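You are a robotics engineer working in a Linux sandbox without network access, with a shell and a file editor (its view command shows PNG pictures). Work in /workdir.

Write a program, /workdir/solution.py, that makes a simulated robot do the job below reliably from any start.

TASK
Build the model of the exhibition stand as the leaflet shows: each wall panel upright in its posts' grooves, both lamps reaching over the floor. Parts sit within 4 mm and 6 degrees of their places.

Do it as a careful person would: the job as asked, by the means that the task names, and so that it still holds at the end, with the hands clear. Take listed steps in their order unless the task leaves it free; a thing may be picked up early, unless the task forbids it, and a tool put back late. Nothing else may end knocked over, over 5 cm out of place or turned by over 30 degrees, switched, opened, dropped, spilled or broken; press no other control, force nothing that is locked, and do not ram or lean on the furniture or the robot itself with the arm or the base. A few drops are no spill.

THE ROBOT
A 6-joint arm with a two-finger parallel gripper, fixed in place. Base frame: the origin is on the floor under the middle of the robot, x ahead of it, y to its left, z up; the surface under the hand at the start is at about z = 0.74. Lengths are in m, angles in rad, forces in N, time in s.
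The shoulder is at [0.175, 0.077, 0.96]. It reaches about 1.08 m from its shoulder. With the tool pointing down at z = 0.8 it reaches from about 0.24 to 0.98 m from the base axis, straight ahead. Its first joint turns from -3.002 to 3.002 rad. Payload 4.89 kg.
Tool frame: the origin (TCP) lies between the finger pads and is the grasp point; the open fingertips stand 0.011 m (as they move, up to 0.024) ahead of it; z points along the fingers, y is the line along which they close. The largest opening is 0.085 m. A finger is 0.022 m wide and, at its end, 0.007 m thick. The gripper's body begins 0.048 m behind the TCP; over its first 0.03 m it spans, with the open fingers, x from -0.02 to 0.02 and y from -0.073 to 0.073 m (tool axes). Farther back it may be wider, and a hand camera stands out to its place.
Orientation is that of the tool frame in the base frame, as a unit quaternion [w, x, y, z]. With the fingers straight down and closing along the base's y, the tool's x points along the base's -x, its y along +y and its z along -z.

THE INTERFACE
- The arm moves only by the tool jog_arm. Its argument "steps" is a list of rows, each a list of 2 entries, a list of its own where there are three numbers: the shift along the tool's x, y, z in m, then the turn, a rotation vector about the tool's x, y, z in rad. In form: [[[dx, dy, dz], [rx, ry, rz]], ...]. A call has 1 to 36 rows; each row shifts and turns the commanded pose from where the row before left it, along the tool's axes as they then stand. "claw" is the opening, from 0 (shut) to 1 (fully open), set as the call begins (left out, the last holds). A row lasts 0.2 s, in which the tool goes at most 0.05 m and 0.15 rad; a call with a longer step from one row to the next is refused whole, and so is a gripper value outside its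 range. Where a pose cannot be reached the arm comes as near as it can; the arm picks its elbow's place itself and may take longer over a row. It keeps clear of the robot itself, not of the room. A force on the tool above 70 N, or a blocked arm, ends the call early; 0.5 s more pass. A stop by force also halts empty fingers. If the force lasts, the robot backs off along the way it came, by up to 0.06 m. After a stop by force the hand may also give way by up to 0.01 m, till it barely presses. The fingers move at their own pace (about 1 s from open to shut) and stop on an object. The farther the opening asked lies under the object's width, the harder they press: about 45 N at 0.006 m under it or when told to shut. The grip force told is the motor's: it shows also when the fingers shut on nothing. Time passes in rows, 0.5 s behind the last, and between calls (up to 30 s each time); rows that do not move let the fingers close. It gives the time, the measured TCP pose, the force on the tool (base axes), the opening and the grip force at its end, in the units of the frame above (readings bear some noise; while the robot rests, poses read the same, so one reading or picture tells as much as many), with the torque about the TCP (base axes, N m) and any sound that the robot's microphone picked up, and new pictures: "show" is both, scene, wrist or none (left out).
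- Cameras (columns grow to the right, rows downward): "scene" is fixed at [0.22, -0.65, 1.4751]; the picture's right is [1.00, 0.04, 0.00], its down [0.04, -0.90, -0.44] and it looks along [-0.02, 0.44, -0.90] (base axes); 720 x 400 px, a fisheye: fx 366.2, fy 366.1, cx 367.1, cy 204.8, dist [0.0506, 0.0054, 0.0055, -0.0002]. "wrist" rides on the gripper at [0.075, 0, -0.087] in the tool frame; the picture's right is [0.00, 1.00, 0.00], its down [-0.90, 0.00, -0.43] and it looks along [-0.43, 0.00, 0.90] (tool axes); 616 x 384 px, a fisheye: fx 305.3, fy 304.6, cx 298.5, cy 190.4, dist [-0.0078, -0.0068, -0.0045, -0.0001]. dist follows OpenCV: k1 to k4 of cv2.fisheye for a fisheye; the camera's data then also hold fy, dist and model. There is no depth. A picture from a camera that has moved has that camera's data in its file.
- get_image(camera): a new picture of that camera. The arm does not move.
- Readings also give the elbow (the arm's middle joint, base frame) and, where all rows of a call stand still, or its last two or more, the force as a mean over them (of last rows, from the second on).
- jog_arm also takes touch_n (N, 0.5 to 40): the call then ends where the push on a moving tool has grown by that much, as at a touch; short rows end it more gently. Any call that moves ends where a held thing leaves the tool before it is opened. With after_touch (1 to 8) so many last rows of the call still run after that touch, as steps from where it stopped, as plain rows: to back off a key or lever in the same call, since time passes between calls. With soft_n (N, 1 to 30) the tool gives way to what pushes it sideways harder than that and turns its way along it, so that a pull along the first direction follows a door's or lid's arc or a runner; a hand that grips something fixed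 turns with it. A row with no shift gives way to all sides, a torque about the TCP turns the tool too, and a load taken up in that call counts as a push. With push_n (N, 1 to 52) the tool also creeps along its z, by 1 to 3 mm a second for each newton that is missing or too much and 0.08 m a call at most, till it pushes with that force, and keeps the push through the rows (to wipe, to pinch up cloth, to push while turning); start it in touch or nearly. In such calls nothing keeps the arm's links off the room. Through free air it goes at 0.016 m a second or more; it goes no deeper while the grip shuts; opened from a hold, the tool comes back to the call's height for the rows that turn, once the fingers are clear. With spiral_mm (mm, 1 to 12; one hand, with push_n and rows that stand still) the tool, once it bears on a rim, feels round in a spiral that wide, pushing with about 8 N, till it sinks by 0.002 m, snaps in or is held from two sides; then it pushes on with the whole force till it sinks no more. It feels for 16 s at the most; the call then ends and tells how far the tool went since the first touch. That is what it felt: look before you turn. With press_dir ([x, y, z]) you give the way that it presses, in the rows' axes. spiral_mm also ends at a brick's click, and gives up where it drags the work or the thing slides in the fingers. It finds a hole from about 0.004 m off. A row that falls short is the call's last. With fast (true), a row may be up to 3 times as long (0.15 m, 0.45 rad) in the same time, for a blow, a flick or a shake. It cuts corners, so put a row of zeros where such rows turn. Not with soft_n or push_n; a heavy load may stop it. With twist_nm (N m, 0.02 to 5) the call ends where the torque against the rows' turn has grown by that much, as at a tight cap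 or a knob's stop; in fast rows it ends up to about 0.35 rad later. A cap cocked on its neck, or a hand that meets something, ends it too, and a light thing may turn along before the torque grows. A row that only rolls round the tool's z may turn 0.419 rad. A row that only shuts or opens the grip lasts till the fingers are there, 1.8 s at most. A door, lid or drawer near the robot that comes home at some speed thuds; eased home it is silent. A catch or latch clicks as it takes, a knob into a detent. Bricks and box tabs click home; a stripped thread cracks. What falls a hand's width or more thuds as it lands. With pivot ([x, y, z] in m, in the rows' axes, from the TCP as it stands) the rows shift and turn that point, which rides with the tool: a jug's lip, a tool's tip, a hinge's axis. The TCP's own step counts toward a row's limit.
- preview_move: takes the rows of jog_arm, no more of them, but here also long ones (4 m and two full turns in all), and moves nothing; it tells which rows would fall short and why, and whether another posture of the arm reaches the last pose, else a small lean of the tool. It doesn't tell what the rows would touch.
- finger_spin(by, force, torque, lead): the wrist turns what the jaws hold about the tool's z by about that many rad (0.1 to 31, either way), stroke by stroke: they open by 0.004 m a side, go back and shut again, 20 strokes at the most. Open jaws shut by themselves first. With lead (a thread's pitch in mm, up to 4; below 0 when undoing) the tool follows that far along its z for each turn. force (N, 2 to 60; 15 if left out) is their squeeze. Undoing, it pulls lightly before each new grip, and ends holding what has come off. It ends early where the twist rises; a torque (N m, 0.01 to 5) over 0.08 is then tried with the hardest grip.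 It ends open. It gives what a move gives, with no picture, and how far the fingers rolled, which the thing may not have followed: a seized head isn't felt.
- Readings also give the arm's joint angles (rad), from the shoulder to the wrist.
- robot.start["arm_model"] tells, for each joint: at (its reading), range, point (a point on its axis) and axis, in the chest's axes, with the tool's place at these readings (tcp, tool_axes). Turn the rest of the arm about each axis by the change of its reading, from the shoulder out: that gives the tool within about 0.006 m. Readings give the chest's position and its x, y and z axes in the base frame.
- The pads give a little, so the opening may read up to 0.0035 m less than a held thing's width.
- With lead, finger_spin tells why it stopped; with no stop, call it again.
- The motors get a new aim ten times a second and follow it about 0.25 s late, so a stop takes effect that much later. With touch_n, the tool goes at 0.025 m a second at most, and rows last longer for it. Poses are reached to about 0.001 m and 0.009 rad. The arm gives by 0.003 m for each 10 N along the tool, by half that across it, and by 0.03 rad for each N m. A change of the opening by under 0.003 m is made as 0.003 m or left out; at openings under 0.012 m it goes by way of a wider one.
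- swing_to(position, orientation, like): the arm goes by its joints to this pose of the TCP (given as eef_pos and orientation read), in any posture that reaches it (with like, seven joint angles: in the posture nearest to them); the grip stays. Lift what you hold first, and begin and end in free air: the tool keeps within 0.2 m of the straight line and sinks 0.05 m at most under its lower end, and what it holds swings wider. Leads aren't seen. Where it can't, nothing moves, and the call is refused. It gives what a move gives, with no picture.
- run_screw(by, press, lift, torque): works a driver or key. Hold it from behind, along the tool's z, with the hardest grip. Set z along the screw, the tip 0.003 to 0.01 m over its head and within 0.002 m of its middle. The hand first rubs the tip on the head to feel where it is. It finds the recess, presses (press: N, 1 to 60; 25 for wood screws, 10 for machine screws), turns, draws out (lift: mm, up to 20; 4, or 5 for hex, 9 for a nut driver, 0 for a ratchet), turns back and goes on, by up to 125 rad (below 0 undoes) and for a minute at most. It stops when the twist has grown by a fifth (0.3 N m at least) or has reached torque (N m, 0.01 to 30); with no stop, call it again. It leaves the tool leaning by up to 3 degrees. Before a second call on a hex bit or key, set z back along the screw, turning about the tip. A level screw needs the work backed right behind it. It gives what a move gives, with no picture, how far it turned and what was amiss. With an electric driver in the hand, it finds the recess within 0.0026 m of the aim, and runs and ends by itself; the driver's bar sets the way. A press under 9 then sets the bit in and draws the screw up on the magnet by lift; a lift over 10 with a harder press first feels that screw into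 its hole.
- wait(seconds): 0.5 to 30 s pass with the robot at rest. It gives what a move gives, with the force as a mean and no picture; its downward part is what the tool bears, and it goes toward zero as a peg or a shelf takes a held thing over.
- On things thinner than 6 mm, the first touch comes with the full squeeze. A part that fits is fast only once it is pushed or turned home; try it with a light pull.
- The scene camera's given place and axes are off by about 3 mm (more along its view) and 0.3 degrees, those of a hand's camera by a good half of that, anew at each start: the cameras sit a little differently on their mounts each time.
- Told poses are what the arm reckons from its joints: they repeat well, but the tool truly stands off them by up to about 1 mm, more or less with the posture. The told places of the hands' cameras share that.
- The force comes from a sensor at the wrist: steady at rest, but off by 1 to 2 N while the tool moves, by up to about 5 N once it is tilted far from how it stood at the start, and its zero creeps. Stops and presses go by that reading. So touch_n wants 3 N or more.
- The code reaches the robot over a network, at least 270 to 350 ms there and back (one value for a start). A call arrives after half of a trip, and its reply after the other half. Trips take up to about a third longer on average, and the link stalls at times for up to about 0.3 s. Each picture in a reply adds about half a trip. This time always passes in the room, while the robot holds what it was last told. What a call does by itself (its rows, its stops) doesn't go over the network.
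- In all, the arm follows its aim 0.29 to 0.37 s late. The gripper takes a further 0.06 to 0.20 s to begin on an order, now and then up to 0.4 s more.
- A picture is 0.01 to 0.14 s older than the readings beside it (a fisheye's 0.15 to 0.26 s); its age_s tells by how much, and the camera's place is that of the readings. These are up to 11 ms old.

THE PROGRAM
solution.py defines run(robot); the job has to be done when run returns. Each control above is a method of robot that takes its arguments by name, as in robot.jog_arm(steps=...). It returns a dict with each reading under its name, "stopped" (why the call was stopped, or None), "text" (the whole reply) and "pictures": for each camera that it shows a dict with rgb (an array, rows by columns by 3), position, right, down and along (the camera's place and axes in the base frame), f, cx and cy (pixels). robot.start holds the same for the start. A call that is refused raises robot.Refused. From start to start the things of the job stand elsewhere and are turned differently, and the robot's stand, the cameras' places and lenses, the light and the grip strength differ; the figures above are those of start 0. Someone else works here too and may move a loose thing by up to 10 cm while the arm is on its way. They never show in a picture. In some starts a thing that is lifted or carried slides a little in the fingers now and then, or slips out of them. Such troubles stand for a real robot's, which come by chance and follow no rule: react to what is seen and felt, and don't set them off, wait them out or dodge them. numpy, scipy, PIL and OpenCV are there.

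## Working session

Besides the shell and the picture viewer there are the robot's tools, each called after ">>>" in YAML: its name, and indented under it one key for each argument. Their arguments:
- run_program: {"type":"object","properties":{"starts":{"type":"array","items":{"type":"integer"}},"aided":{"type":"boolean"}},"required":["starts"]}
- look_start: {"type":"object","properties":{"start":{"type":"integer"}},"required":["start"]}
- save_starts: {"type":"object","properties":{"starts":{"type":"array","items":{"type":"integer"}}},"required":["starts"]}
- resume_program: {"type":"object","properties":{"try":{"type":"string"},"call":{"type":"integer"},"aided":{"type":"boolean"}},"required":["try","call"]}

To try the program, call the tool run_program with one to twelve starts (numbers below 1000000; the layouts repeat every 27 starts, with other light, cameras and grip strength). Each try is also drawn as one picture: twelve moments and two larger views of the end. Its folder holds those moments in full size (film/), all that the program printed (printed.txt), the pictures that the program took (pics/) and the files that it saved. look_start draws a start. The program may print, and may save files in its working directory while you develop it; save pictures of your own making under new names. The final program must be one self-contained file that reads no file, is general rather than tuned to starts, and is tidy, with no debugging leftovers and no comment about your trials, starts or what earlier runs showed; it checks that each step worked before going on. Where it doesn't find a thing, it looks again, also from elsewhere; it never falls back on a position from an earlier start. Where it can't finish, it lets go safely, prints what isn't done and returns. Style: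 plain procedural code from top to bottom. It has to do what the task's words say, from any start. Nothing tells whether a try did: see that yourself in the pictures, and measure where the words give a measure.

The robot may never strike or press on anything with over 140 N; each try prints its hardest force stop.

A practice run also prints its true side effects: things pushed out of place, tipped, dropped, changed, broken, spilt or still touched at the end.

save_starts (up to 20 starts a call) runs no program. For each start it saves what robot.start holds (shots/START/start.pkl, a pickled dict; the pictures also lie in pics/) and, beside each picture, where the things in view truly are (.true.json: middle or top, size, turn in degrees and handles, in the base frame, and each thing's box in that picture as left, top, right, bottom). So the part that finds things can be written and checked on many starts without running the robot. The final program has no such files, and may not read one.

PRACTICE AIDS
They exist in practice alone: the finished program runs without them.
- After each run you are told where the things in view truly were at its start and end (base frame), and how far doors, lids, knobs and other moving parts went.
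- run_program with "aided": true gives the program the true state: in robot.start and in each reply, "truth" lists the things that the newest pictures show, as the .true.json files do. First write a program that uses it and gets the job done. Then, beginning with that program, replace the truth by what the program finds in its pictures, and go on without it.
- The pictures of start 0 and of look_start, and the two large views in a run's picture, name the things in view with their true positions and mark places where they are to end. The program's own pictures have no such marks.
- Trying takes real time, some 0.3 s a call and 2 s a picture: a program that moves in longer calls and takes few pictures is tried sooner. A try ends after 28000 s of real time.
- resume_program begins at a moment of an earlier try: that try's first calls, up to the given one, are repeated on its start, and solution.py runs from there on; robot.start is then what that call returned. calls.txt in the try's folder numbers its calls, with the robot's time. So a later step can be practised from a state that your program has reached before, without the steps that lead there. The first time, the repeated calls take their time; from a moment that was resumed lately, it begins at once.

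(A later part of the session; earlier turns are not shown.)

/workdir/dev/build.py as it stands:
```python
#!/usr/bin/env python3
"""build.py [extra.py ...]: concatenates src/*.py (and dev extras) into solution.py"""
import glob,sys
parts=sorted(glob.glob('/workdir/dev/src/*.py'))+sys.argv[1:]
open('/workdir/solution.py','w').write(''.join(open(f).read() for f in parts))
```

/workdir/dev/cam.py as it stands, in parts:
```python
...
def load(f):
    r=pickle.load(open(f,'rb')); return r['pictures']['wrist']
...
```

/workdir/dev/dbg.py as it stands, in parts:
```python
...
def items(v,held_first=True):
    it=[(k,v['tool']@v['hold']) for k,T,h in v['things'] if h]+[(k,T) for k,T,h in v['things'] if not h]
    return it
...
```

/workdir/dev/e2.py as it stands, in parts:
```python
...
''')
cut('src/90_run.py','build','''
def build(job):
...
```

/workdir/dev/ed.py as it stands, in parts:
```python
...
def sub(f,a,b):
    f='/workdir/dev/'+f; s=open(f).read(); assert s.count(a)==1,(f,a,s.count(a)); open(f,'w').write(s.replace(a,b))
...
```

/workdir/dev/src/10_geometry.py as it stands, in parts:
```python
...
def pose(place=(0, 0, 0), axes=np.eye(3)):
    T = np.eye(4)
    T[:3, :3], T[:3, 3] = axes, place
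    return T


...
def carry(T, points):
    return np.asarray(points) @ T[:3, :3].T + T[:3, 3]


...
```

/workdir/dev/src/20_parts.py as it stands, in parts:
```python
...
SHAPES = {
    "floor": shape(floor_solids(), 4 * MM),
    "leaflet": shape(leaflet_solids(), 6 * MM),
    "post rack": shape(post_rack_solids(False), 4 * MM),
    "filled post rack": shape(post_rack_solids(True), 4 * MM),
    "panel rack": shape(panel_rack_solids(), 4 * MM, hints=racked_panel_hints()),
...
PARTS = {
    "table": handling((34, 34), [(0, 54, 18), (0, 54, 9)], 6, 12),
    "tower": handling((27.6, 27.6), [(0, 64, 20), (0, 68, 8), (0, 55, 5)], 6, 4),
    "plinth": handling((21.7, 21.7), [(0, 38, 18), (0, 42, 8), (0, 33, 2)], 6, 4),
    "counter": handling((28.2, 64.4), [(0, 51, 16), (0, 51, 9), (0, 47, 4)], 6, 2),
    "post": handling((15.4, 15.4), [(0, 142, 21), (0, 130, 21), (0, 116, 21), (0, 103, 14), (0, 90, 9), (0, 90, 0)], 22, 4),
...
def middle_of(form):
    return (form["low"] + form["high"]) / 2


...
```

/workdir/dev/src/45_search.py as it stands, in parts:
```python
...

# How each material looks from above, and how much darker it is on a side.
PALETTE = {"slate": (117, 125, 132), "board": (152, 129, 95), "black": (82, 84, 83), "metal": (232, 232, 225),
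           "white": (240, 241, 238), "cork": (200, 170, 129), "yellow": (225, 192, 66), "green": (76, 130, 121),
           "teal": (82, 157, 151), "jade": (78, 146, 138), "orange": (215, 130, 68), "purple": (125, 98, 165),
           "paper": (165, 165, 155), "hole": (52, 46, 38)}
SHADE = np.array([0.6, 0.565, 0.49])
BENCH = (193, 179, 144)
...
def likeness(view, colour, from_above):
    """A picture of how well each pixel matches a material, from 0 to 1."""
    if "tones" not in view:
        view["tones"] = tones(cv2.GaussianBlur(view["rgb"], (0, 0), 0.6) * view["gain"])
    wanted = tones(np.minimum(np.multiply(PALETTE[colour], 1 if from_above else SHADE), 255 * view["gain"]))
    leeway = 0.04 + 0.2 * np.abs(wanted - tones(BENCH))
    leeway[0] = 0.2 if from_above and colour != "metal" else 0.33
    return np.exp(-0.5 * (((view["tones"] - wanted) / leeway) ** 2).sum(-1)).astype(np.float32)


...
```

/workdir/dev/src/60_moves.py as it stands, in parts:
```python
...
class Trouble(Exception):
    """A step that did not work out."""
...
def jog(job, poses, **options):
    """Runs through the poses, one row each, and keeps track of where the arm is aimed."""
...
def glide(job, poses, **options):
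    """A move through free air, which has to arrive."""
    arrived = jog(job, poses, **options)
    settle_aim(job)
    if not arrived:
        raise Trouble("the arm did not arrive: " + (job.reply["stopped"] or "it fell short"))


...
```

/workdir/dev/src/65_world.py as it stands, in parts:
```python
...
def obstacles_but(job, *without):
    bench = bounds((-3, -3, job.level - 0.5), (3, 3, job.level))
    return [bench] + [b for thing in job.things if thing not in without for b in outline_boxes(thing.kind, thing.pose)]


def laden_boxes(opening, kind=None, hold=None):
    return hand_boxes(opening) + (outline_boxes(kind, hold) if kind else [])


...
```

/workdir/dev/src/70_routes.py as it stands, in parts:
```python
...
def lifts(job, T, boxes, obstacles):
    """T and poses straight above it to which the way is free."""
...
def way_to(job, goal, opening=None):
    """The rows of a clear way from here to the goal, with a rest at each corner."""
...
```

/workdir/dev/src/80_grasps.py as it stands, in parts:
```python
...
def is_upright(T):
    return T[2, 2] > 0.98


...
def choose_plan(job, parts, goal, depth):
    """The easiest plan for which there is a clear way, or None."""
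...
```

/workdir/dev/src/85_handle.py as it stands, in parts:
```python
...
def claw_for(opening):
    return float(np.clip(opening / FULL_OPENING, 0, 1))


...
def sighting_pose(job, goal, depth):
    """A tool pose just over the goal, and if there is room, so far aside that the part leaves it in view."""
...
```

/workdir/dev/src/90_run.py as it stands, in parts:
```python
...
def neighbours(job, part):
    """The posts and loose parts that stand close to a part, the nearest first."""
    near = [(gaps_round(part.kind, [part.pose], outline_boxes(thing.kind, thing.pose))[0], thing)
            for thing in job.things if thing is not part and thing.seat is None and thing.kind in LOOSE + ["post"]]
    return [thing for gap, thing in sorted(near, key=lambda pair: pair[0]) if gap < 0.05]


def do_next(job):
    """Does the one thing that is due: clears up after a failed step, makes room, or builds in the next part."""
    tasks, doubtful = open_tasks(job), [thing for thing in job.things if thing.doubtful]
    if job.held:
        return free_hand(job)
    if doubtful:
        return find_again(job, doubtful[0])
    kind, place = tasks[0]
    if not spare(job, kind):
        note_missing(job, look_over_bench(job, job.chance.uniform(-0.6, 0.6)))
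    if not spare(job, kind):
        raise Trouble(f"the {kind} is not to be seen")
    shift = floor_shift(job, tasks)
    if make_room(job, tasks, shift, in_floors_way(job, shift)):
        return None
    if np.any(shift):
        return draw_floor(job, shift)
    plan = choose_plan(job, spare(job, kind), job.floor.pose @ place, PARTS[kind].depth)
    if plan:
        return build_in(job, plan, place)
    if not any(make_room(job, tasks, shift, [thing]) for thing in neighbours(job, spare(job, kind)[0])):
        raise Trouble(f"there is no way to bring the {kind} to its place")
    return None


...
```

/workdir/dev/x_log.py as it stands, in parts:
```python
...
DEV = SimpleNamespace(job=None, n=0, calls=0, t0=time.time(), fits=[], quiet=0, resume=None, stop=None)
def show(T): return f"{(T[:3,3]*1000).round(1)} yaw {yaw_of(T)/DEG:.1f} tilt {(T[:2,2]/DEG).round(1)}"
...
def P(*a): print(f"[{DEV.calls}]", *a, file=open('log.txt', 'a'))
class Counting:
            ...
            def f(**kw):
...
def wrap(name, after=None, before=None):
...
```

```bash
cd /workdir/runs; for f in $(grep -l "slipped out" 0[2-3]*/log.txt); do echo "== $f"; grep -n -B6 -m1 "slipped out" $f | cut -c1-220; done; cat /workdir/dev/dbg.py | head -80
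```

```text
== 023_start245/log.txt
58-[72]   confirm plinth 1 0.76 [-0.63  0.08  0.7 ] [-0.09  0.21 -0.04]
59-[72] ===== ['tower'] held None doubt [] 429 s
60-[73]   plan tower 0.1 [-0.    0.   67.51] [  0. 180.   0.] 0.046
61-[74]   confirm tower 1 0.86 [ 0.03  0.73 -0.39] [ 0.04  0.32 -0.03]
62-[78]   took 28.1 [-0.62  0.   -0.  ] [0.   0.23 0.  ]
63-[79]    STOPPED stopped in row 27: the held thing left the tool; the commanded pose is now the measured one [0.0, 0.5, 0.8] 0.0
64:[79]   TROUBLE in do_next the tower slipped out of the fingers
== 027_start301/log.txt
82-[118] ===== ['post'] held None doubt [] 589 s
83-[119]   plan post 0.3 [ -0.   -0.  145.1] [-127.28  127.28    0.  ] 0.033
84-[120]   confirm post 1 0.73 [ 0.08 -0.31 -0.19] [-0.33 -0.1   0.6 ]
85-[124]   took 15.9 [-0.   -0.39  0.49] [-0.08  0.    0.  ]
86-[125]    STOPPED stopped in row 13: the held thing left the tool; the commanded pose is now the measured one [0.2, -0.6, 0.0] 0.0
87-[125]    SOUND heard: thud
88:[125]   TROUBLE in do_next the post slipped out of the fingers
== 027_start317/log.txt
24-[18] ===== ['counter'] held None doubt [] 323 s
25-[19]   plan counter 0.2 [ 0.   -0.   58.47] [-180.    0.    0.] 0.046
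26-[21]   confirm counter 1 0.82 [-0.23  0.01 -0.65] [ 0.02 -0.03  0.32]
27-[25]   took 27.5 [ 0.2  -0.    0.63] [0.   0.14 0.  ]
28-[26]    STOPPED stopped in row 27: the held thing left the tool; the commanded pose is now the measured one [0.3, -0.5, 0.0] 0.0
29-[26]    SOUND heard: thud
30:[26]   TROUBLE in do_next the counter slipped out of the fingers
== 034_start343/log.txt
96-[76] ===== ['counter'] held None doubt [] 708 s
97-[77]   plan counter 0.3 [-0.    0.   58.47] [  0. 180.   0.] 0.046
98-[78]   confirm counter 1 0.82 [ 0.49  0.56 -1.11] [-0.02 -0.06  0.14]
99-[82]   took 27.5 [0.55 0.   1.17] [ 0.   -0.08  0.  ]
100-[83]    STOPPED stopped in row 25: the held thing left the tool; the commanded pose is now the measured one [0.6, 0.7, -0.2] 0.0
101-[83]    SOUND heard: thud
102:[83]   TROUBLE in do_next the counter slipped out of the fingers
== 034_start348/log.txt
174-[218] ===== ['white panel'] held None doubt [] 1012 s
175-[219]   plan white panel 0.5 [ -0.18   0.   106.06] [  0. 175.   0.] 0.021
176-[220]   confirm white panel 1 0.95 [-0.29 -0.21 -0.64] [-0.13  0.2  -0.21]
177-[224]   took 2.9 [-0.32  0.   -0.25] [ 0.   -0.06  0.  ]
178-[225]    STOPPED stopped in row 16: the held thing left the tool; the commanded pose is now the measured one [-0.5, 0.0, 0.6] 0.0
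179-[225]    SOUND heard: thud
180:[225]   TROUBLE in do_next the white panel slipped out of the fingers
import numpy as np, cv2, pickle, glob, sys
np.set_printoptions(suppress=True,linewidth=180,precision=4)
for f in sorted(glob.glob('/workdir/dev/src/*.py')): exec(compile(open(f).read(),f,'exec'))
def save(im,f='/workdir/dev/m.png'): cv2.imwrite(f,np.ascontiguousarray(im[:,:,::-1]))
def tile(ims,n):
    h=max(i.shape[0] for i in ims);w=max(i.shape[1] for i in ims)
    ims=[np.pad(i,((0,h-i.shape[0]),(0,w-i.shape[1]),(0,0))) for i in ims]
    while len(ims)%n: ims.append(np.zeros_like(ims[0]))
    return np.vstack([np.hstack(ims[i:i+n]) for i in range(0,len(ims),n)])
def surveys():
    for f in sorted(glob.glob('/workdir/runs/01[12]_*/survey.pkl')):
        V,th,arm,m=pickle.load(open(f,'rb'))
        yield int(f.split('start')[1].split('/')[0]),V,{k:list(v.values()) for k,v in th.items()},arm,m
def TP(t): return flat_pose(t['centre'][0],t['centre'][1],t['foot_top_z'][0],t['yaw']*DEG)
def ortho(v,F,z,w=1.3,h=0.9,res=0.002,img=None):
    xs=np.arange(-w/2,w/2,res); ys=np.arange(h/2,-h/2,-res)
    P=np.stack([*np.meshgrid(xs,ys),np.zeros((len(ys),len(xs)))],-1); P=carry(F,P); P[...,2]=z
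    return sample(v['rgb'] if img is None else img,project(v,P))
def over(v,items,size=440,zoom=None,at=None,others=(),gam=0.7):
    """items: list of (shape,T); crop round the first"""
    ps=[project(v,carry(T,visible_edges(v,f,T,others)[:,0])) for f,T in items]
    p=ps[0]
    if len(p)==0 and at is None: return np.zeros((size,size,3),np.uint8)
    if at is not None: mid=project(v,carry(items[0][1],np.array(at)*MM)); z=zoom
    else: mid=(p.min(0)+p.max(0))/2; z=zoom or size/((p.max(0)-p.min(0)).max()+12)
    M=np.array([[z,0,size/2-z*mid[0]],[0,z,size/2-z*mid[1]]])
    im=cv2.warpAffine(v['rgb'],M,(size,size),flags=cv2.INTER_CUBIC)
    im=(255*(im/255)**gam).astype(np.uint8)
    for k,p in enumerate(ps):
        for q in p@M[:,:2].T+M[:,2]: cv2.circle(im,(int(round(q[0])),int(round(q[1]))),1 if z>2.5 else 0,[(255,0,0),(0,255,0),(0,0,255)][k%3],-1)
    return im
def oldview(f,opening=0.085):
    r=pickle.load(open(f'/workdir/runs/{f}.pkl','rb')); c=r['pictures']['wrist']
    st=pickle.load(open('/workdir/shots/0/start.pkl','rb')); T0=pose(st['eef_pos'],Rotation.from_matrix(np.transpose(st['arm_model']['tool_axes'])).as_matrix())
    told=inverse(T0)@camera_pose(st['pictures']['wrist']); x=np.load('/workdir/dev/cal0.npy')
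    C=camera_pose(c)
    return dict(rgb=c['rgb'],tool=C@inverse(told),eye=C@pose(x[4:7])@turn(x[7:10]),opening=opening,focal=np.array([c['f'],c['fy']]),centre=np.array([c['cx'],c['cy']]),lens=np.r_[c['dist'][::-1],1.0])
def show(T): return f"{(T[:3,3]*1000).round(2)} yaw {yaw_of(T)/DEG:.2f} tilt {(T[:2,2]/DEG).round(2)}"
KIND={'model floor':'floor','grooved post':'post','white wall panel':'white panel','orange wall panel':'orange panel','teal wall panel':'teal panel','purple wall panel':'purple panel','model counter':'counter','model plinth':'plinth','model tower':'tower','model table':'table','fascia beam':'beam','model lamp':'lamp'}
def truths(th):
    out=[]
    for k,ts in th.items():
        for t in ts:
            T=TP(t)
            if k=='model lamp': T=T@pose((0,.0148,0))
            if 'panel' in k: T=T@pose((0,0,.06))@turn(X*0.035*0)@pose((0,0,-.06))
            out.append((KIND[k],T))
    return out
def rv(run,n):
    f=glob.glob(f'/workdir/runs/{run}*/v/{n:04d}.pkl')[0]; v=pickle.load(open(f,'rb')); v['rgb']=cv2.imdecode(v['png'],1); return v
def items(v,held_first=True):
    it=[(k,v['tool']@v['hold']) for k,T,h in v['things'] if h]+[(k,T) for k,T,h in v['things'] if not h]
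    return it
def overall(v,z=2,it=None,crop=None,gam=0.8,step=1):
    it=items(v) if it is None else it
    im=cv2.resize(v['rgb'],None,fx=z,fy=z,interpolation=cv2.INTER_CUBIC); im=(255*(im/255)**gam).astype(np.uint8)
    for i,(k,T) in enumerate(it):
        e=visible_edges(v,SHAPES[k],T,[(SHAPES[a]['solids'],U) for a,U in it if U is not T])
        for q in ((project(v,carry(T,e[::step,0]))+0.5)*z-0.5): cv2.circle(im,(int(round(q[0])),int(round(q[1]))),1 if z>2 else 0,(255,0,0) if i==0 else (0,0,255),-1)
    if crop: im=im[crop[1]*z:crop[3]*z,crop[0]*z:crop[2]*z]
    return im
def tw(T): return f"{(T[:3,3]*1000).round(2)} {(turn_vector(T)/DEG).round(2)}"
def scat(x,y,size=260,lim=None,grid=1.0):
    x,y=np.asarray(x),np.asarray(y); lim=lim or max(np.abs(x).max(),np.abs(y).max(),0.5)*1.05
    im=np.full((size,size,3),255,np.uint8); f=lambda a,b:(int((a/lim+1)*size/2),int((1-b/lim)*size/2))
    for g in np.arange(-int(lim/grid),int(lim/grid)+1)*grid:
        c=(120,120,120) if abs(g)<1e-9 else (220,220,220); cv2.line(im,f(g,-lim),f(g,lim),c); cv2.line(im,f(-lim,g),f(lim,g),c)
    for i,(a,b) in enumerate(zip(x,y)): cv2.circle(im,f(a,b),2,(int(255*i/len(x)),0,255-int(255*i/len(x))),-1)
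    cv2.rectangle(im,(0,0),(size-1,size-1),(0,0,0)); return im
def closeups(pat):
    for f in sorted(glob.glob(f'/workdir/runs/{pat}/v/*.pkl')):
        v=pickle.load(open(f,'rb'))
        if any(h for k,T,h in v['things']) or v['opening']>0.083: continue
        best=None
        for k,T,h in v['things']:
            if k in PARTS:
                p=carry(inverse(T),carry(v['tool'],Z*0.06)); F=SHAPES[k]
                d=np.linalg.norm(p-np.clip(p,F['low'],F['high']))
                if best is None or d<best[0]: best=(d,k,T)
        if best and best[0]<0.012:
```

```bash
cd /workdir/dev; cat > t90.py <<'E'
from dbg import *
for run,n,name in (('027_start301',130,'post'),('034_start348',229,'white'),('034_start343',88,'counter')):
    fs=sorted(glob.glob(f'/workdir/runs/{run}/v/*.pkl')); f=[f for f in fs if int(f[-8:-4])>=n-3][0]
    v=pickle.load(open(f,'rb'))
    print(f,type(v['truth']))
    for t in (v['truth'] if isinstance(v['truth'],list) else v['truth'].items()):
        if name in str(t): print(t)
E
python3 t90.py; cat ed.py; cat lg.py; cat t55.py | head -30
```

```text
/workdir/runs/027_start301/v/0128.pkl <class 'list'>
{'name': 'grooved post', 'centre': [0.703, 0.379, 0.821], 'size': [0.016, 0.016, 0.154], 'yaw': -45.0, 'tilt': 0, 'foot_top_z': [0.744, 0.898]}
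{'name': 'grooved post', 'centre': [0.739, 0.343, 0.821], 'size': [0.016, 0.016, 0.154], 'yaw': -45.0, 'tilt': 0, 'foot_top_z': [0.744, 0.898]}
{'name': 'grooved post', 'centre': [0.739, 0.414, 0.821], 'size': [0.016, 0.016, 0.154], 'yaw': -45.0, 'tilt': 0, 'foot_top_z': [0.744, 0.898]}
{'name': 'grooved post', 'centre': [0.774, 0.379, 0.821], 'size': [0.016, 0.016, 0.154], 'yaw': -45.0, 'tilt': 0, 'foot_top_z': [0.744, 0.898]}
{'name': 'grooved post', 'centre': [0.498, 0.734, 0.823], 'size': [0.016, 0.016, 0.154], 'yaw': -43.0, 'tilt': 0, 'foot_top_z': [0.746, 0.9]}
{'name': 'grooved post', 'centre': [0.869, 0.578, 0.748], 'size': [0.016, 0.016, 0.154], 'yaw': -49.0, 'tilt': 90, 'foot_top_z': [0.74, 0.756]}
/workdir/runs/034_start348/v/0226.pkl <class 'list'>
{'name': 'white wall panel', 'centre': [0.187, 0.821, 0.763], 'size': [0.083, 0.003, 0.12], 'yaw': -135.0, 'tilt': 90, 'foot_top_z': [0.762, 0.765]}
/workdir/runs/034_start343/v/0085.pkl <class 'list'>
{'name': 'model counter', 'centre': [0.546, 0.42, 0.781], 'size': [0.064, 0.028, 0.053], 'yaw': -15.0, 'tilt': 88, 'foot_top_z': [0.766, 0.796]}
import re
def sub(f,a,b):
    f='/workdir/dev/'+f; s=open(f).read(); assert s.count(a)==1,(f,a,s.count(a)); open(f,'w').write(s.replace(a,b))
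def cut(f,name,new):
    f='/workdir/dev/'+f; s=open(f).read(); m=re.search(r'^def '+name+r'\(.*?(?=^\n\n(def |# ---|@|class |[A-Z_]+ =)|\Z)',s,re.S|re.M); assert m,name
    open(f,'w').write(s[:m.start()]+new.lstrip('\n')+s[m.end():] if new else s[:m.start()]+s[m.end()+2:])
"""summary of dev logs: python3 lg.py 025"""
import glob,re,sys,numpy as np
for f in sorted(glob.glob(f'/workdir/runs/{sys.argv[1]}*/log.txt')):
    L=open(f).read().split('\n'); o=[]; kind=''; miss=0; first=False; took=0
    for l in L:
        n=l.split(']')[0][1:]
        m=re.search(r'plan (\w+)( panel)? ([\d.]+)',l)
        if m:
            kind=m.group(1); first=True; miss=0; took+=1
            if float(m.group(3))>5: o.append(f'{n}:{kind}cost{m.group(3)}')
        if 'POKE' in l:
            if 'False' in l: miss+=1
            elif miss>1: o.append(f'{n}:{kind}miss{miss}')
        m=re.search(r'hold ([\d.]+) \[([^\]]*)\] \[([^\]]*)\]',l)
        if m:
            a=float(m.group(1)); t=np.array(m.group(2).split(),float); r=np.array(m.group(3).split(),float)
            if a<0.45 or (first and (abs(t[2])>2.5 or abs(r[1])>2)): o.append(f'{n}:{kind}hold{a}/{t[2]:.0f}/{r[1]:.0f}')
            first=False
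        m=re.search(r'confirm (\w+)( panel)? (\d+) ([\d.]+)',l)
        if m and float(m.group(4))<0.55: o.append(f'{n}:conf-{m.group(1)}{m.group(3)}/{m.group(4)}')
        if 'floor False' in l: o.append(f'{n}:floorFalse')
        if 'SET_DOWN' in l: o.append(f'{n}:aside-{kind}')
        if 'DRAW' in l: o.append(f'{n}:DRAW')
        if 'TROUBLE in do_next' in l or 'TROUBLE in s' in l or 'TROUBLE in wi' in l: o.append(f'{n}:T({l.split("TROUBLE in ")[1].split(" ",1)[1][:45]})')
        if 'SOUND' in l: o.append(f'{n}:'+l.split('heard')[-1][:12])
        if 'STOPPED' in l: o.append(f'{n}:STOP({l.split("STOPPED")[1][:60]})')
    print(f.split('/')[3],L[-2][-16:],'takes',took,'|',' '.join(o)[:int(sys.argv[2]) if len(sys.argv)>2 else 700])
from dbg import *
import dbg,time,collections
old={}
for f in sorted(glob.glob('/workdir/dev/src_bak_024/*.py')): exec(compile(open(f).read(),f,'exec'),old)
def held_views(pats):
    for pat in pats:
      prev=None
      for f in sorted(glob.glob(f'/workdir/runs/{pat}/v/*.pkl')):
        v=pickle.load(open(f,'rb')); h=[k for k,T,h in v['things'] if h]
        if h and not prev:
            v['rgb']=cv2.imdecode(v['png'],1); v['name']=f.split('/')[-3]+':'+f[-8:-4]; yield v,h[0]
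        prev=h
def job_of(v,hold):
    th=[Thing(k,T) for k,T,h in v['things']]
    return SimpleNamespace(things=th,held=[t for t,(k,T,h) in zip(th,v['things']) if h][0],tool=v['tool'],width=v['opening'],hold=hold)
if __name__=='__main__':
  res=collections.defaultdict(list); t=time.time()
  for v,k in held_views(sys.argv[1:]):
    j=job_of(v,v['hold']); a0=old['measure_hold'](j,v); ref=j.hold; o=[]
    for up in (0,6,15,28):
        j=job_of(v,inverse(v['tool'])@moved(v['tool']@v['hold'],Z*up*MM)); a=measure_hold(j,v)
        d=apart(j.hold,ref); o.append(d[0]<.0012 and d[1]<.015)
        if not o[-1] and up==0: print(v['name'],k,round(a0,2),round(a,2),tw(inverse(ref)@j.hold))
    res[k.split()[-1]].append(o)
  for k,o in res.items(): print(k,len(o),np.sum(o,0))
  print(time.time()-t)
```

```bash
cd /workdir/dev; cp -r src src_bak_034; cat > e1.py <<'E'
from ed import *
sub('src/45_search.py','''# How each material looks from above, and how much darker it is on a side.''','''# How each material looks from above, and how much darker it is on a side.  The counter's top shades its sides.''')
sub('src/45_search.py','"green": (76, 130, 121),','"green": (84, 168, 165),')
sub('src/45_search.py','SHADE = np.array([0.6, 0.565, 0.49])','SHADE = {**dict.fromkeys(PALETTE, (0.6, 0.565, 0.49)), "green": (0.545, 0.435, 0.36)}')
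sub('src/45_search.py','1 if from_above else SHADE)','1 if from_above else SHADE[colour])')
sub('src/90_run.py','''    plan = choose_plan(job, spare(job, kind), job.floor.pose @ place, PARTS[kind].depth)
''','''    parts = [part for part in spare(job, kind) if not is_upright(part.pose)][:1] or spare(job, kind)
    plan = choose_plan(job, parts, job.floor.pose @ place, PARTS[kind].depth)
''')
sub('src/90_run.py','neighbours(job, spare(job, kind)[0])','neighbours(job, parts[0])')
E
python3 e1.py; cat > x_drop.py <<'E'


# ======== dev harness: the program lets parts fall by itself, to practise picking them up again
DEV.odds = {'post': 0.55, 'panel': 0.0, 'lamp': 0.7, 'beam': 0.6, 'table': 0.5, 'tower': 0.5, 'plinth': 0.5, 'counter': 0.6}
DEV.dropped, DEV.skip, DEV.ghosts, DEV.current, DEV.dice = [], [], [], None, None
_put_in = put_in
def put_in(job, place):
    kind, depth = job.held.kind, PARTS[job.held.kind].depth
    if DEV.dice is None: DEV.dice = np.random.default_rng(int(job.floor.pose[0, 3] * 1e6) % 100000)
    if job.held not in DEV.dropped and DEV.current is None:
        DEV.dropped.append(job.held)
        if DEV.dice.random() < DEV.odds[kind.split()[-1]]:
            sight = sighting_pose(job, job.floor.pose @ place, depth)
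            above = lifts(job, sight, laden_boxes(job.width, job.held.kind, job.hold), obstacles_but(job, job.held))
            rows = way_to(job, above[min(1, len(above) - 1)])
            k = int(DEV.dice.uniform(0.15, 0.95) * len(rows)) + 1
            glide(job, rows[:k])
            DEV.current = (job.held, kind, len(open_tasks(job)), DEV.calls)
            P('DROP', kind, k, len(rows), show(job.tool @ job.hold))
            jog(job, (rows + [rows[-1]] * 3)[k:k + 2], claw=claw_for(job.width + 0.008))
            jog(job, [job.aim], claw=0)
            raise Trouble('still held?')
    return _put_in(job, place)
_spare, _open_tasks = spare, open_tasks
def spare(job, kind): return [t for t in _spare(job, kind) if t not in DEV.ghosts]
def open_tasks(job): return [(k, p) for k, p in _open_tasks(job) if not any(p is q for q in DEV.skip)]
def build(job):
    outcomes = []
    while open_tasks(job) or any(thing.doubtful for thing in job.things):
        before = len(open_tasks(job))
        try:
            do_next(job); outcomes.append(None)
        except (Trouble, job.robot.Refused) as trouble:
            outcomes.append(str(trouble))
        if len(open_tasks(job)) < before: outcomes = []
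        if DEV.current and DEV.current[0].seat is not None and not DEV.current[0].doubtful:
            P('RECOVERED', DEV.current[1], 'dropped at', DEV.current[3], 'calls', DEV.calls - DEV.current[3]); DEV.current = None
        if outcomes and (len(outcomes) > 12 or (outcomes[-1] and outcomes.count(outcomes[-1]) > 1 + ('no way' not in outcomes[-1]))) and not job.held:
            P('GIVEN UP', DEV.current and DEV.current[1:], outcomes)
            if not open_tasks(job): return
            kind, place = open_tasks(job)[0]
            DEV.skip.append(place)
            ghost = DEV.current[0] if DEV.current else (spare(job, kind) + [None])[0]
            DEV.ghosts.append(ghost)
            for t in job.things: t.doubtful = False
            DEV.current, outcomes = None, []
wrap('find_again', lambda r, b, job, thing: P('  FOUND', thing.kind, show(thing.pose), 'truth', [(t['centre'], t['yaw'], t['tilt']) for t in job.reply.get('truth') or [] if thing.kind.split()[0] in t['name'] and (t['tilt'] or thing.kind != 'post')], 'mid', carry(thing.pose, middle_of(SHAPES[thing.kind])).round(3).tolist()))
E
sed -i "s/'panel': 0.0/'panel': 0.45/" x_drop.py; python3 build.py x_log.py x_drop.py; python3 -c "import sys; sys.path.insert(0,'/workdir'); import solution"
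```

```text
(no output)
```

>>> run_program:
  starts: [350,351,352,353]
  aided: true

```text
start 350: the program ran to its end; ended at 2157 s after 527 calls; force stops 0; side effects: none; picture: runs/035_start350/film.png
truly, at the start (base frame, m): model floor middle [0.43, 0.638, 0.754], turned -45.0 degrees; grooved post middle [0.598, 0.484, 0.821], turned -45.0 degrees; grooved post middle [0.633, 0.449, 0.821], turned -45.0 degrees; grooved post middle [0.633, 0.52, 0.821], turned -45.0 degrees; grooved post middle [0.668, 0.484, 0.821], turned -45.0 degrees; grooved post middle [0.668, 0.555, 0.821], turned -45.0 degrees; grooved post middle [0.704, 0.52, 0.821], turned -45.0 degrees; white wall panel middle [0.136, 0.8, 0.804], turned -45.0 degrees; orange wall panel middle [0.178, 0.843, 0.804], turned -45.0 degrees; teal wall panel middle [0.221, 0.885, 0.804], turned -45.0 degrees; purple wall panel middle [0.26, 0.925, 0.804], turned -45.0 degrees; model counter middle [0.476, 0.401, 0.766], turned -121.0 degrees; model plinth middle [0.571, 0.262, 0.765], turned 103.0 degrees; model tower middle [0.708, 0.619, 0.778], turned -122.0 degrees; model table middle [0.678, 0.392, 0.769], turned -103.0 degrees; fascia beam middle [0.304, 0.507, 0.751], turned -47.0 degrees
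truly, at the end (base frame, m): model floor middle [0.43, 0.638, 0.754], turned -45.0 degrees; grooved post middle [0.527, 0.671, 0.823], turned 45.0 degrees; grooved post middle [0.463, 0.475, 0.823], turned 45.0 degrees; grooved post middle [0.592, 0.606, 0.823], turned 45.0 degrees; grooved post middle [0.575, 0.559, 0.777], turned 134.0 degrees; grooved post middle [0.396, 0.8, 0.823], turned -45.0 degrees; grooved post middle [0.462, 0.735, 0.823], turned -45.0 degrees; white wall panel middle [0.322, 0.692, 0.769], turned 69.0 degrees; orange wall panel middle [0.56, 0.638, 0.828], turned 135.0 degrees; teal wall panel middle [0.343, 0.913, 0.755], turned -128.0 degrees; purple wall panel middle [0.329, 0.734, 0.831], turned -135.0 degrees; model counter middle [0.447, 0.556, 0.788], turned -45.0 degrees; model plinth middle [0.39, 0.726, 0.787], turned 135.0 degrees; model tower middle [0.514, 0.603, 0.8], turned 45.0 degrees; model table middle [0.498, 0.577, 0.784], turned -121.0 degrees; fascia beam middle [0.365, 0.572, 0.901], turned 135.0 degrees
The stand is built.

start 351: the program ran to its end; ended at 2266 s after 999 calls; force stops 0; side effects: sm post4 was dropped, not set down; sm post1 was dropped, not set down; sm post0 was dropped, not set down; picture: runs/035_start351/film.png
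truly, at the start (base frame, m): model floor middle [0.42, -0.409, 0.754], turned -149.0 degrees; grooved post middle [0.237, -0.562, 0.821], turned -135.0 degrees; grooved post middle [0.202, -0.597, 0.821], turned -135.0 degrees; grooved post middle [0.272, -0.597, 0.821], turned -135.0 degrees; grooved post middle [0.237, -0.633, 0.821], turned -135.0 degrees; grooved post middle [0.308, -0.633, 0.821], turned -135.0 degrees; grooved post middle [0.272, -0.668, 0.821], turned -135.0 degrees; white wall panel middle [0.553, -0.1, 0.804], turned -135.0 degrees; orange wall panel middle [0.595, -0.143, 0.804], turned -135.0 degrees; teal wall panel middle [0.638, -0.185, 0.804], turned -135.0 degrees; purple wall panel middle [0.678, -0.225, 0.804], turned -135.0 degrees; model counter middle [0.052, -0.652, 0.766], turned 25.0 degrees; model plinth middle [0.391, -0.717, 0.765], turned 29.0 degrees; model tower middle [0.181, -0.492, 0.778], turned 121.0 degrees; model table middle [0.216, -0.75, 0.769], turned 48.0 degrees; fascia beam middle [0.231, -0.306, 0.751], turned -131.0 degrees
truly, at the end (base frame, m): model floor middle [0.42, -0.409, 0.754], turned -149.0 degrees; grooved post middle [0.35, -0.559, 0.823], turned -59.0 degrees; grooved post middle [0.419, -0.608, 0.764], turned -135.0 degrees; grooved post middle [0.428, -0.511, 0.823], turned -149.0 degrees; grooved post middle [0.254, -0.402, 0.823], turned 121.0 degrees; grooved post middle [0.515, -0.563, 0.748], turned 68.0 degrees; grooved post middle [0.508, -0.464, 0.823], turned 31.0 degrees; white wall panel middle [0.458, -0.453, 0.817], turned 103.0 degrees; orange wall panel middle [0.389, -0.536, 0.828], turned 31.0 degrees; teal wall panel middle [0.551, -0.443, 0.828], turned -155.0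 degrees; purple wall panel middle [0.554, -0.326, 0.77], turned 135.0 degrees; model counter middle [0.336, -0.407, 0.788], turned 31.0 degrees; model plinth middle [0.505, -0.399, 0.78], turned 31.0 degrees; model tower middle [0.365, -0.483, 0.8], turned 121.0 degrees; model table middle [0.44, -0.356, 0.791], turned -14.0 degrees; fascia beam middle [0.353, -0.329, 0.774], turned 111.0 degrees
The stand is built.

start 352: the program ran to its end; ended at 1644 s after 427 calls; force stops 0; side effects: none; picture: runs/035_start352/film.png
truly, at the start (base frame, m): model floor middle [0.504, 0.555, 0.754], turned -45.0 degrees; grooved post middle [0.668, 0.414, 0.821], turned -45.0 degrees; grooved post middle [0.703, 0.379, 0.821], turned -45.0 degrees; grooved post middle [0.703, 0.449, 0.821], turned -45.0 degrees; grooved post middle [0.739, 0.414, 0.821], turned -45.0 degrees; grooved post middle [0.739, 0.485, 0.821], turned -45.0 degrees; grooved post middle [0.774, 0.449, 0.821], turned -45.0 degrees; white wall panel middle [0.206, 0.73, 0.804], turned -45.0 degrees; orange wall panel middle [0.249, 0.772, 0.804], turned -45.0 degrees; teal wall panel middle [0.291, 0.815, 0.804], turned -45.0 degrees; purple wall panel middle [0.331, 0.854, 0.804], turned -45.0 degrees; model counter middle [0.588, 0.319, 0.766], turned 40.0 degrees; model plinth middle [0.77, 0.335, 0.765], turned 94.0 degrees; model tower middle [0.582, 0.241, 0.778], turned -53.0 degrees; model table middle [0.808, 0.202, 0.769], turned 108.0 degrees; fascia beam middle [0.373, 0.463, 0.751], turned -50.0 degrees
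truly, at the end (base frame, m): model floor middle [0.504, 0.555, 0.754], turned -45.0 degrees; grooved post middle [0.602, 0.587, 0.823], turned 45.0 degrees; grooved post middle [0.536, 0.392, 0.823], turned 45.0 degrees; grooved post middle [0.666, 0.522, 0.823], turned -45.0 degrees; grooved post middle [0.342, 0.589, 0.823], turned -45.0 degrees; grooved post middle [0.393, 0.846, 0.748], turned -130.0 degrees; grooved post middle [0.537, 0.653, 0.823], turned -45.0 degrees; white wall panel middle [0.213, 0.725, 0.812], turned -46.0 degrees; orange wall panel middle [0.634, 0.555, 0.828], turned 135.0 degrees; teal wall panel middle [0.506, 0.686, 0.828], turned -46.0 degrees; purple wall panel middle [0.407, 0.654, 0.828], turned -135.0 degrees; model counter middle [0.68, 0.129, 0.753], turned 24.0 degrees; model plinth middle [0.466, 0.644, 0.787], turned 45.0 degrees; model tower middle [0.589, 0.519, 0.8], turned 45.0 degrees; model table middle [0.543, 0.486, 0.784], turned -148.0 degrees; fascia beam middle [0.423, 0.461, 0.771], turned 161.0 degrees
The stand is built.

start 353: the program ran to its end; ended at 2495 s after 683 calls; force stops 0; side effects: sm orange on the floor; sm post5 was dropped, not set down; sm post2 was dropped, not set down; sm post3 was dropped, not set down; picture: runs/035_start353/film.png
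truly, at the start (base frame, m): model floor middle [0.545, 0.641, 0.754], turned -52.0 degrees; grooved post middle [0.703, 0.449, 0.821], turned -45.0 degrees; grooved post middle [0.739, 0.414, 0.821], turned -45.0 degrees; grooved post middle [0.739, 0.485, 0.821], turned -45.0 degrees; grooved post middle [0.774, 0.449, 0.821], turned -45.0 degrees; grooved post middle [0.774, 0.52, 0.821], turned -45.0 degrees; grooved post middle [0.809, 0.485, 0.821], turned -45.0 degrees; white wall panel middle [0.241, 0.765, 0.804], turned -45.0 degrees; orange wall panel middle [0.284, 0.808, 0.804], turned -45.0 degrees; teal wall panel middle [0.326, 0.85, 0.804], turned -45.0 degrees; purple wall panel middle [0.366, 0.89, 0.804], turned -45.0 degrees; model counter middle [0.689, 0.341, 0.766], turned -120.0 degrees; model plinth middle [0.567, 0.304, 0.765], turned -37.0 degrees; model tower middle [0.36, 0.525, 0.778], turned -59.0 degrees; model table middle [0.554, 0.362, 0.769], turned 147.0 degrees; fascia beam middle [0.43, 0.525, 0.751], turned -45.0 degrees
truly, at the end (base frame, m): model floor middle [0.519, 0.609, 0.754], turned -51.0 degrees; grooved post middle [0.62, 0.631, 0.823], turned 39.0 degrees; grooved post middle [0.534, 0.444, 0.823], turned 39.0 degrees; grooved post middle [0.678, 0.559, 0.823], turned 39.0 degrees; grooved post middle [0.361, 0.659, 0.823], turned 129.0 degrees; grooved post middle [0.505, 0.774, 0.823], turned -51.0 degrees; grooved post middle [0.562, 0.702, 0.823], turned 129.0 degrees; white wall panel middle [0.591, 0.666, 0.828], turned -51.0 degrees; orange wall panel middle [0.212, 0.32, 0.001], turned -24.0 degrees; teal wall panel middle [0.534, 0.738, 0.828], turned -52.0 degrees; purple wall panel middle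 [0.433, 0.717, 0.828], turned -141.0 degrees; model counter middle [0.528, 0.526, 0.788], turned 129.0 degrees; model plinth middle [0.49, 0.701, 0.787], turned 129.0 degrees; model tower middle [0.6, 0.565, 0.8], turned -51.0 degrees; model table middle [0.464, 0.622, 0.791], turned -12.0 degrees; fascia beam middle [0.448, 0.552, 0.9], turned -51.0 degrees
The stand is built.
```

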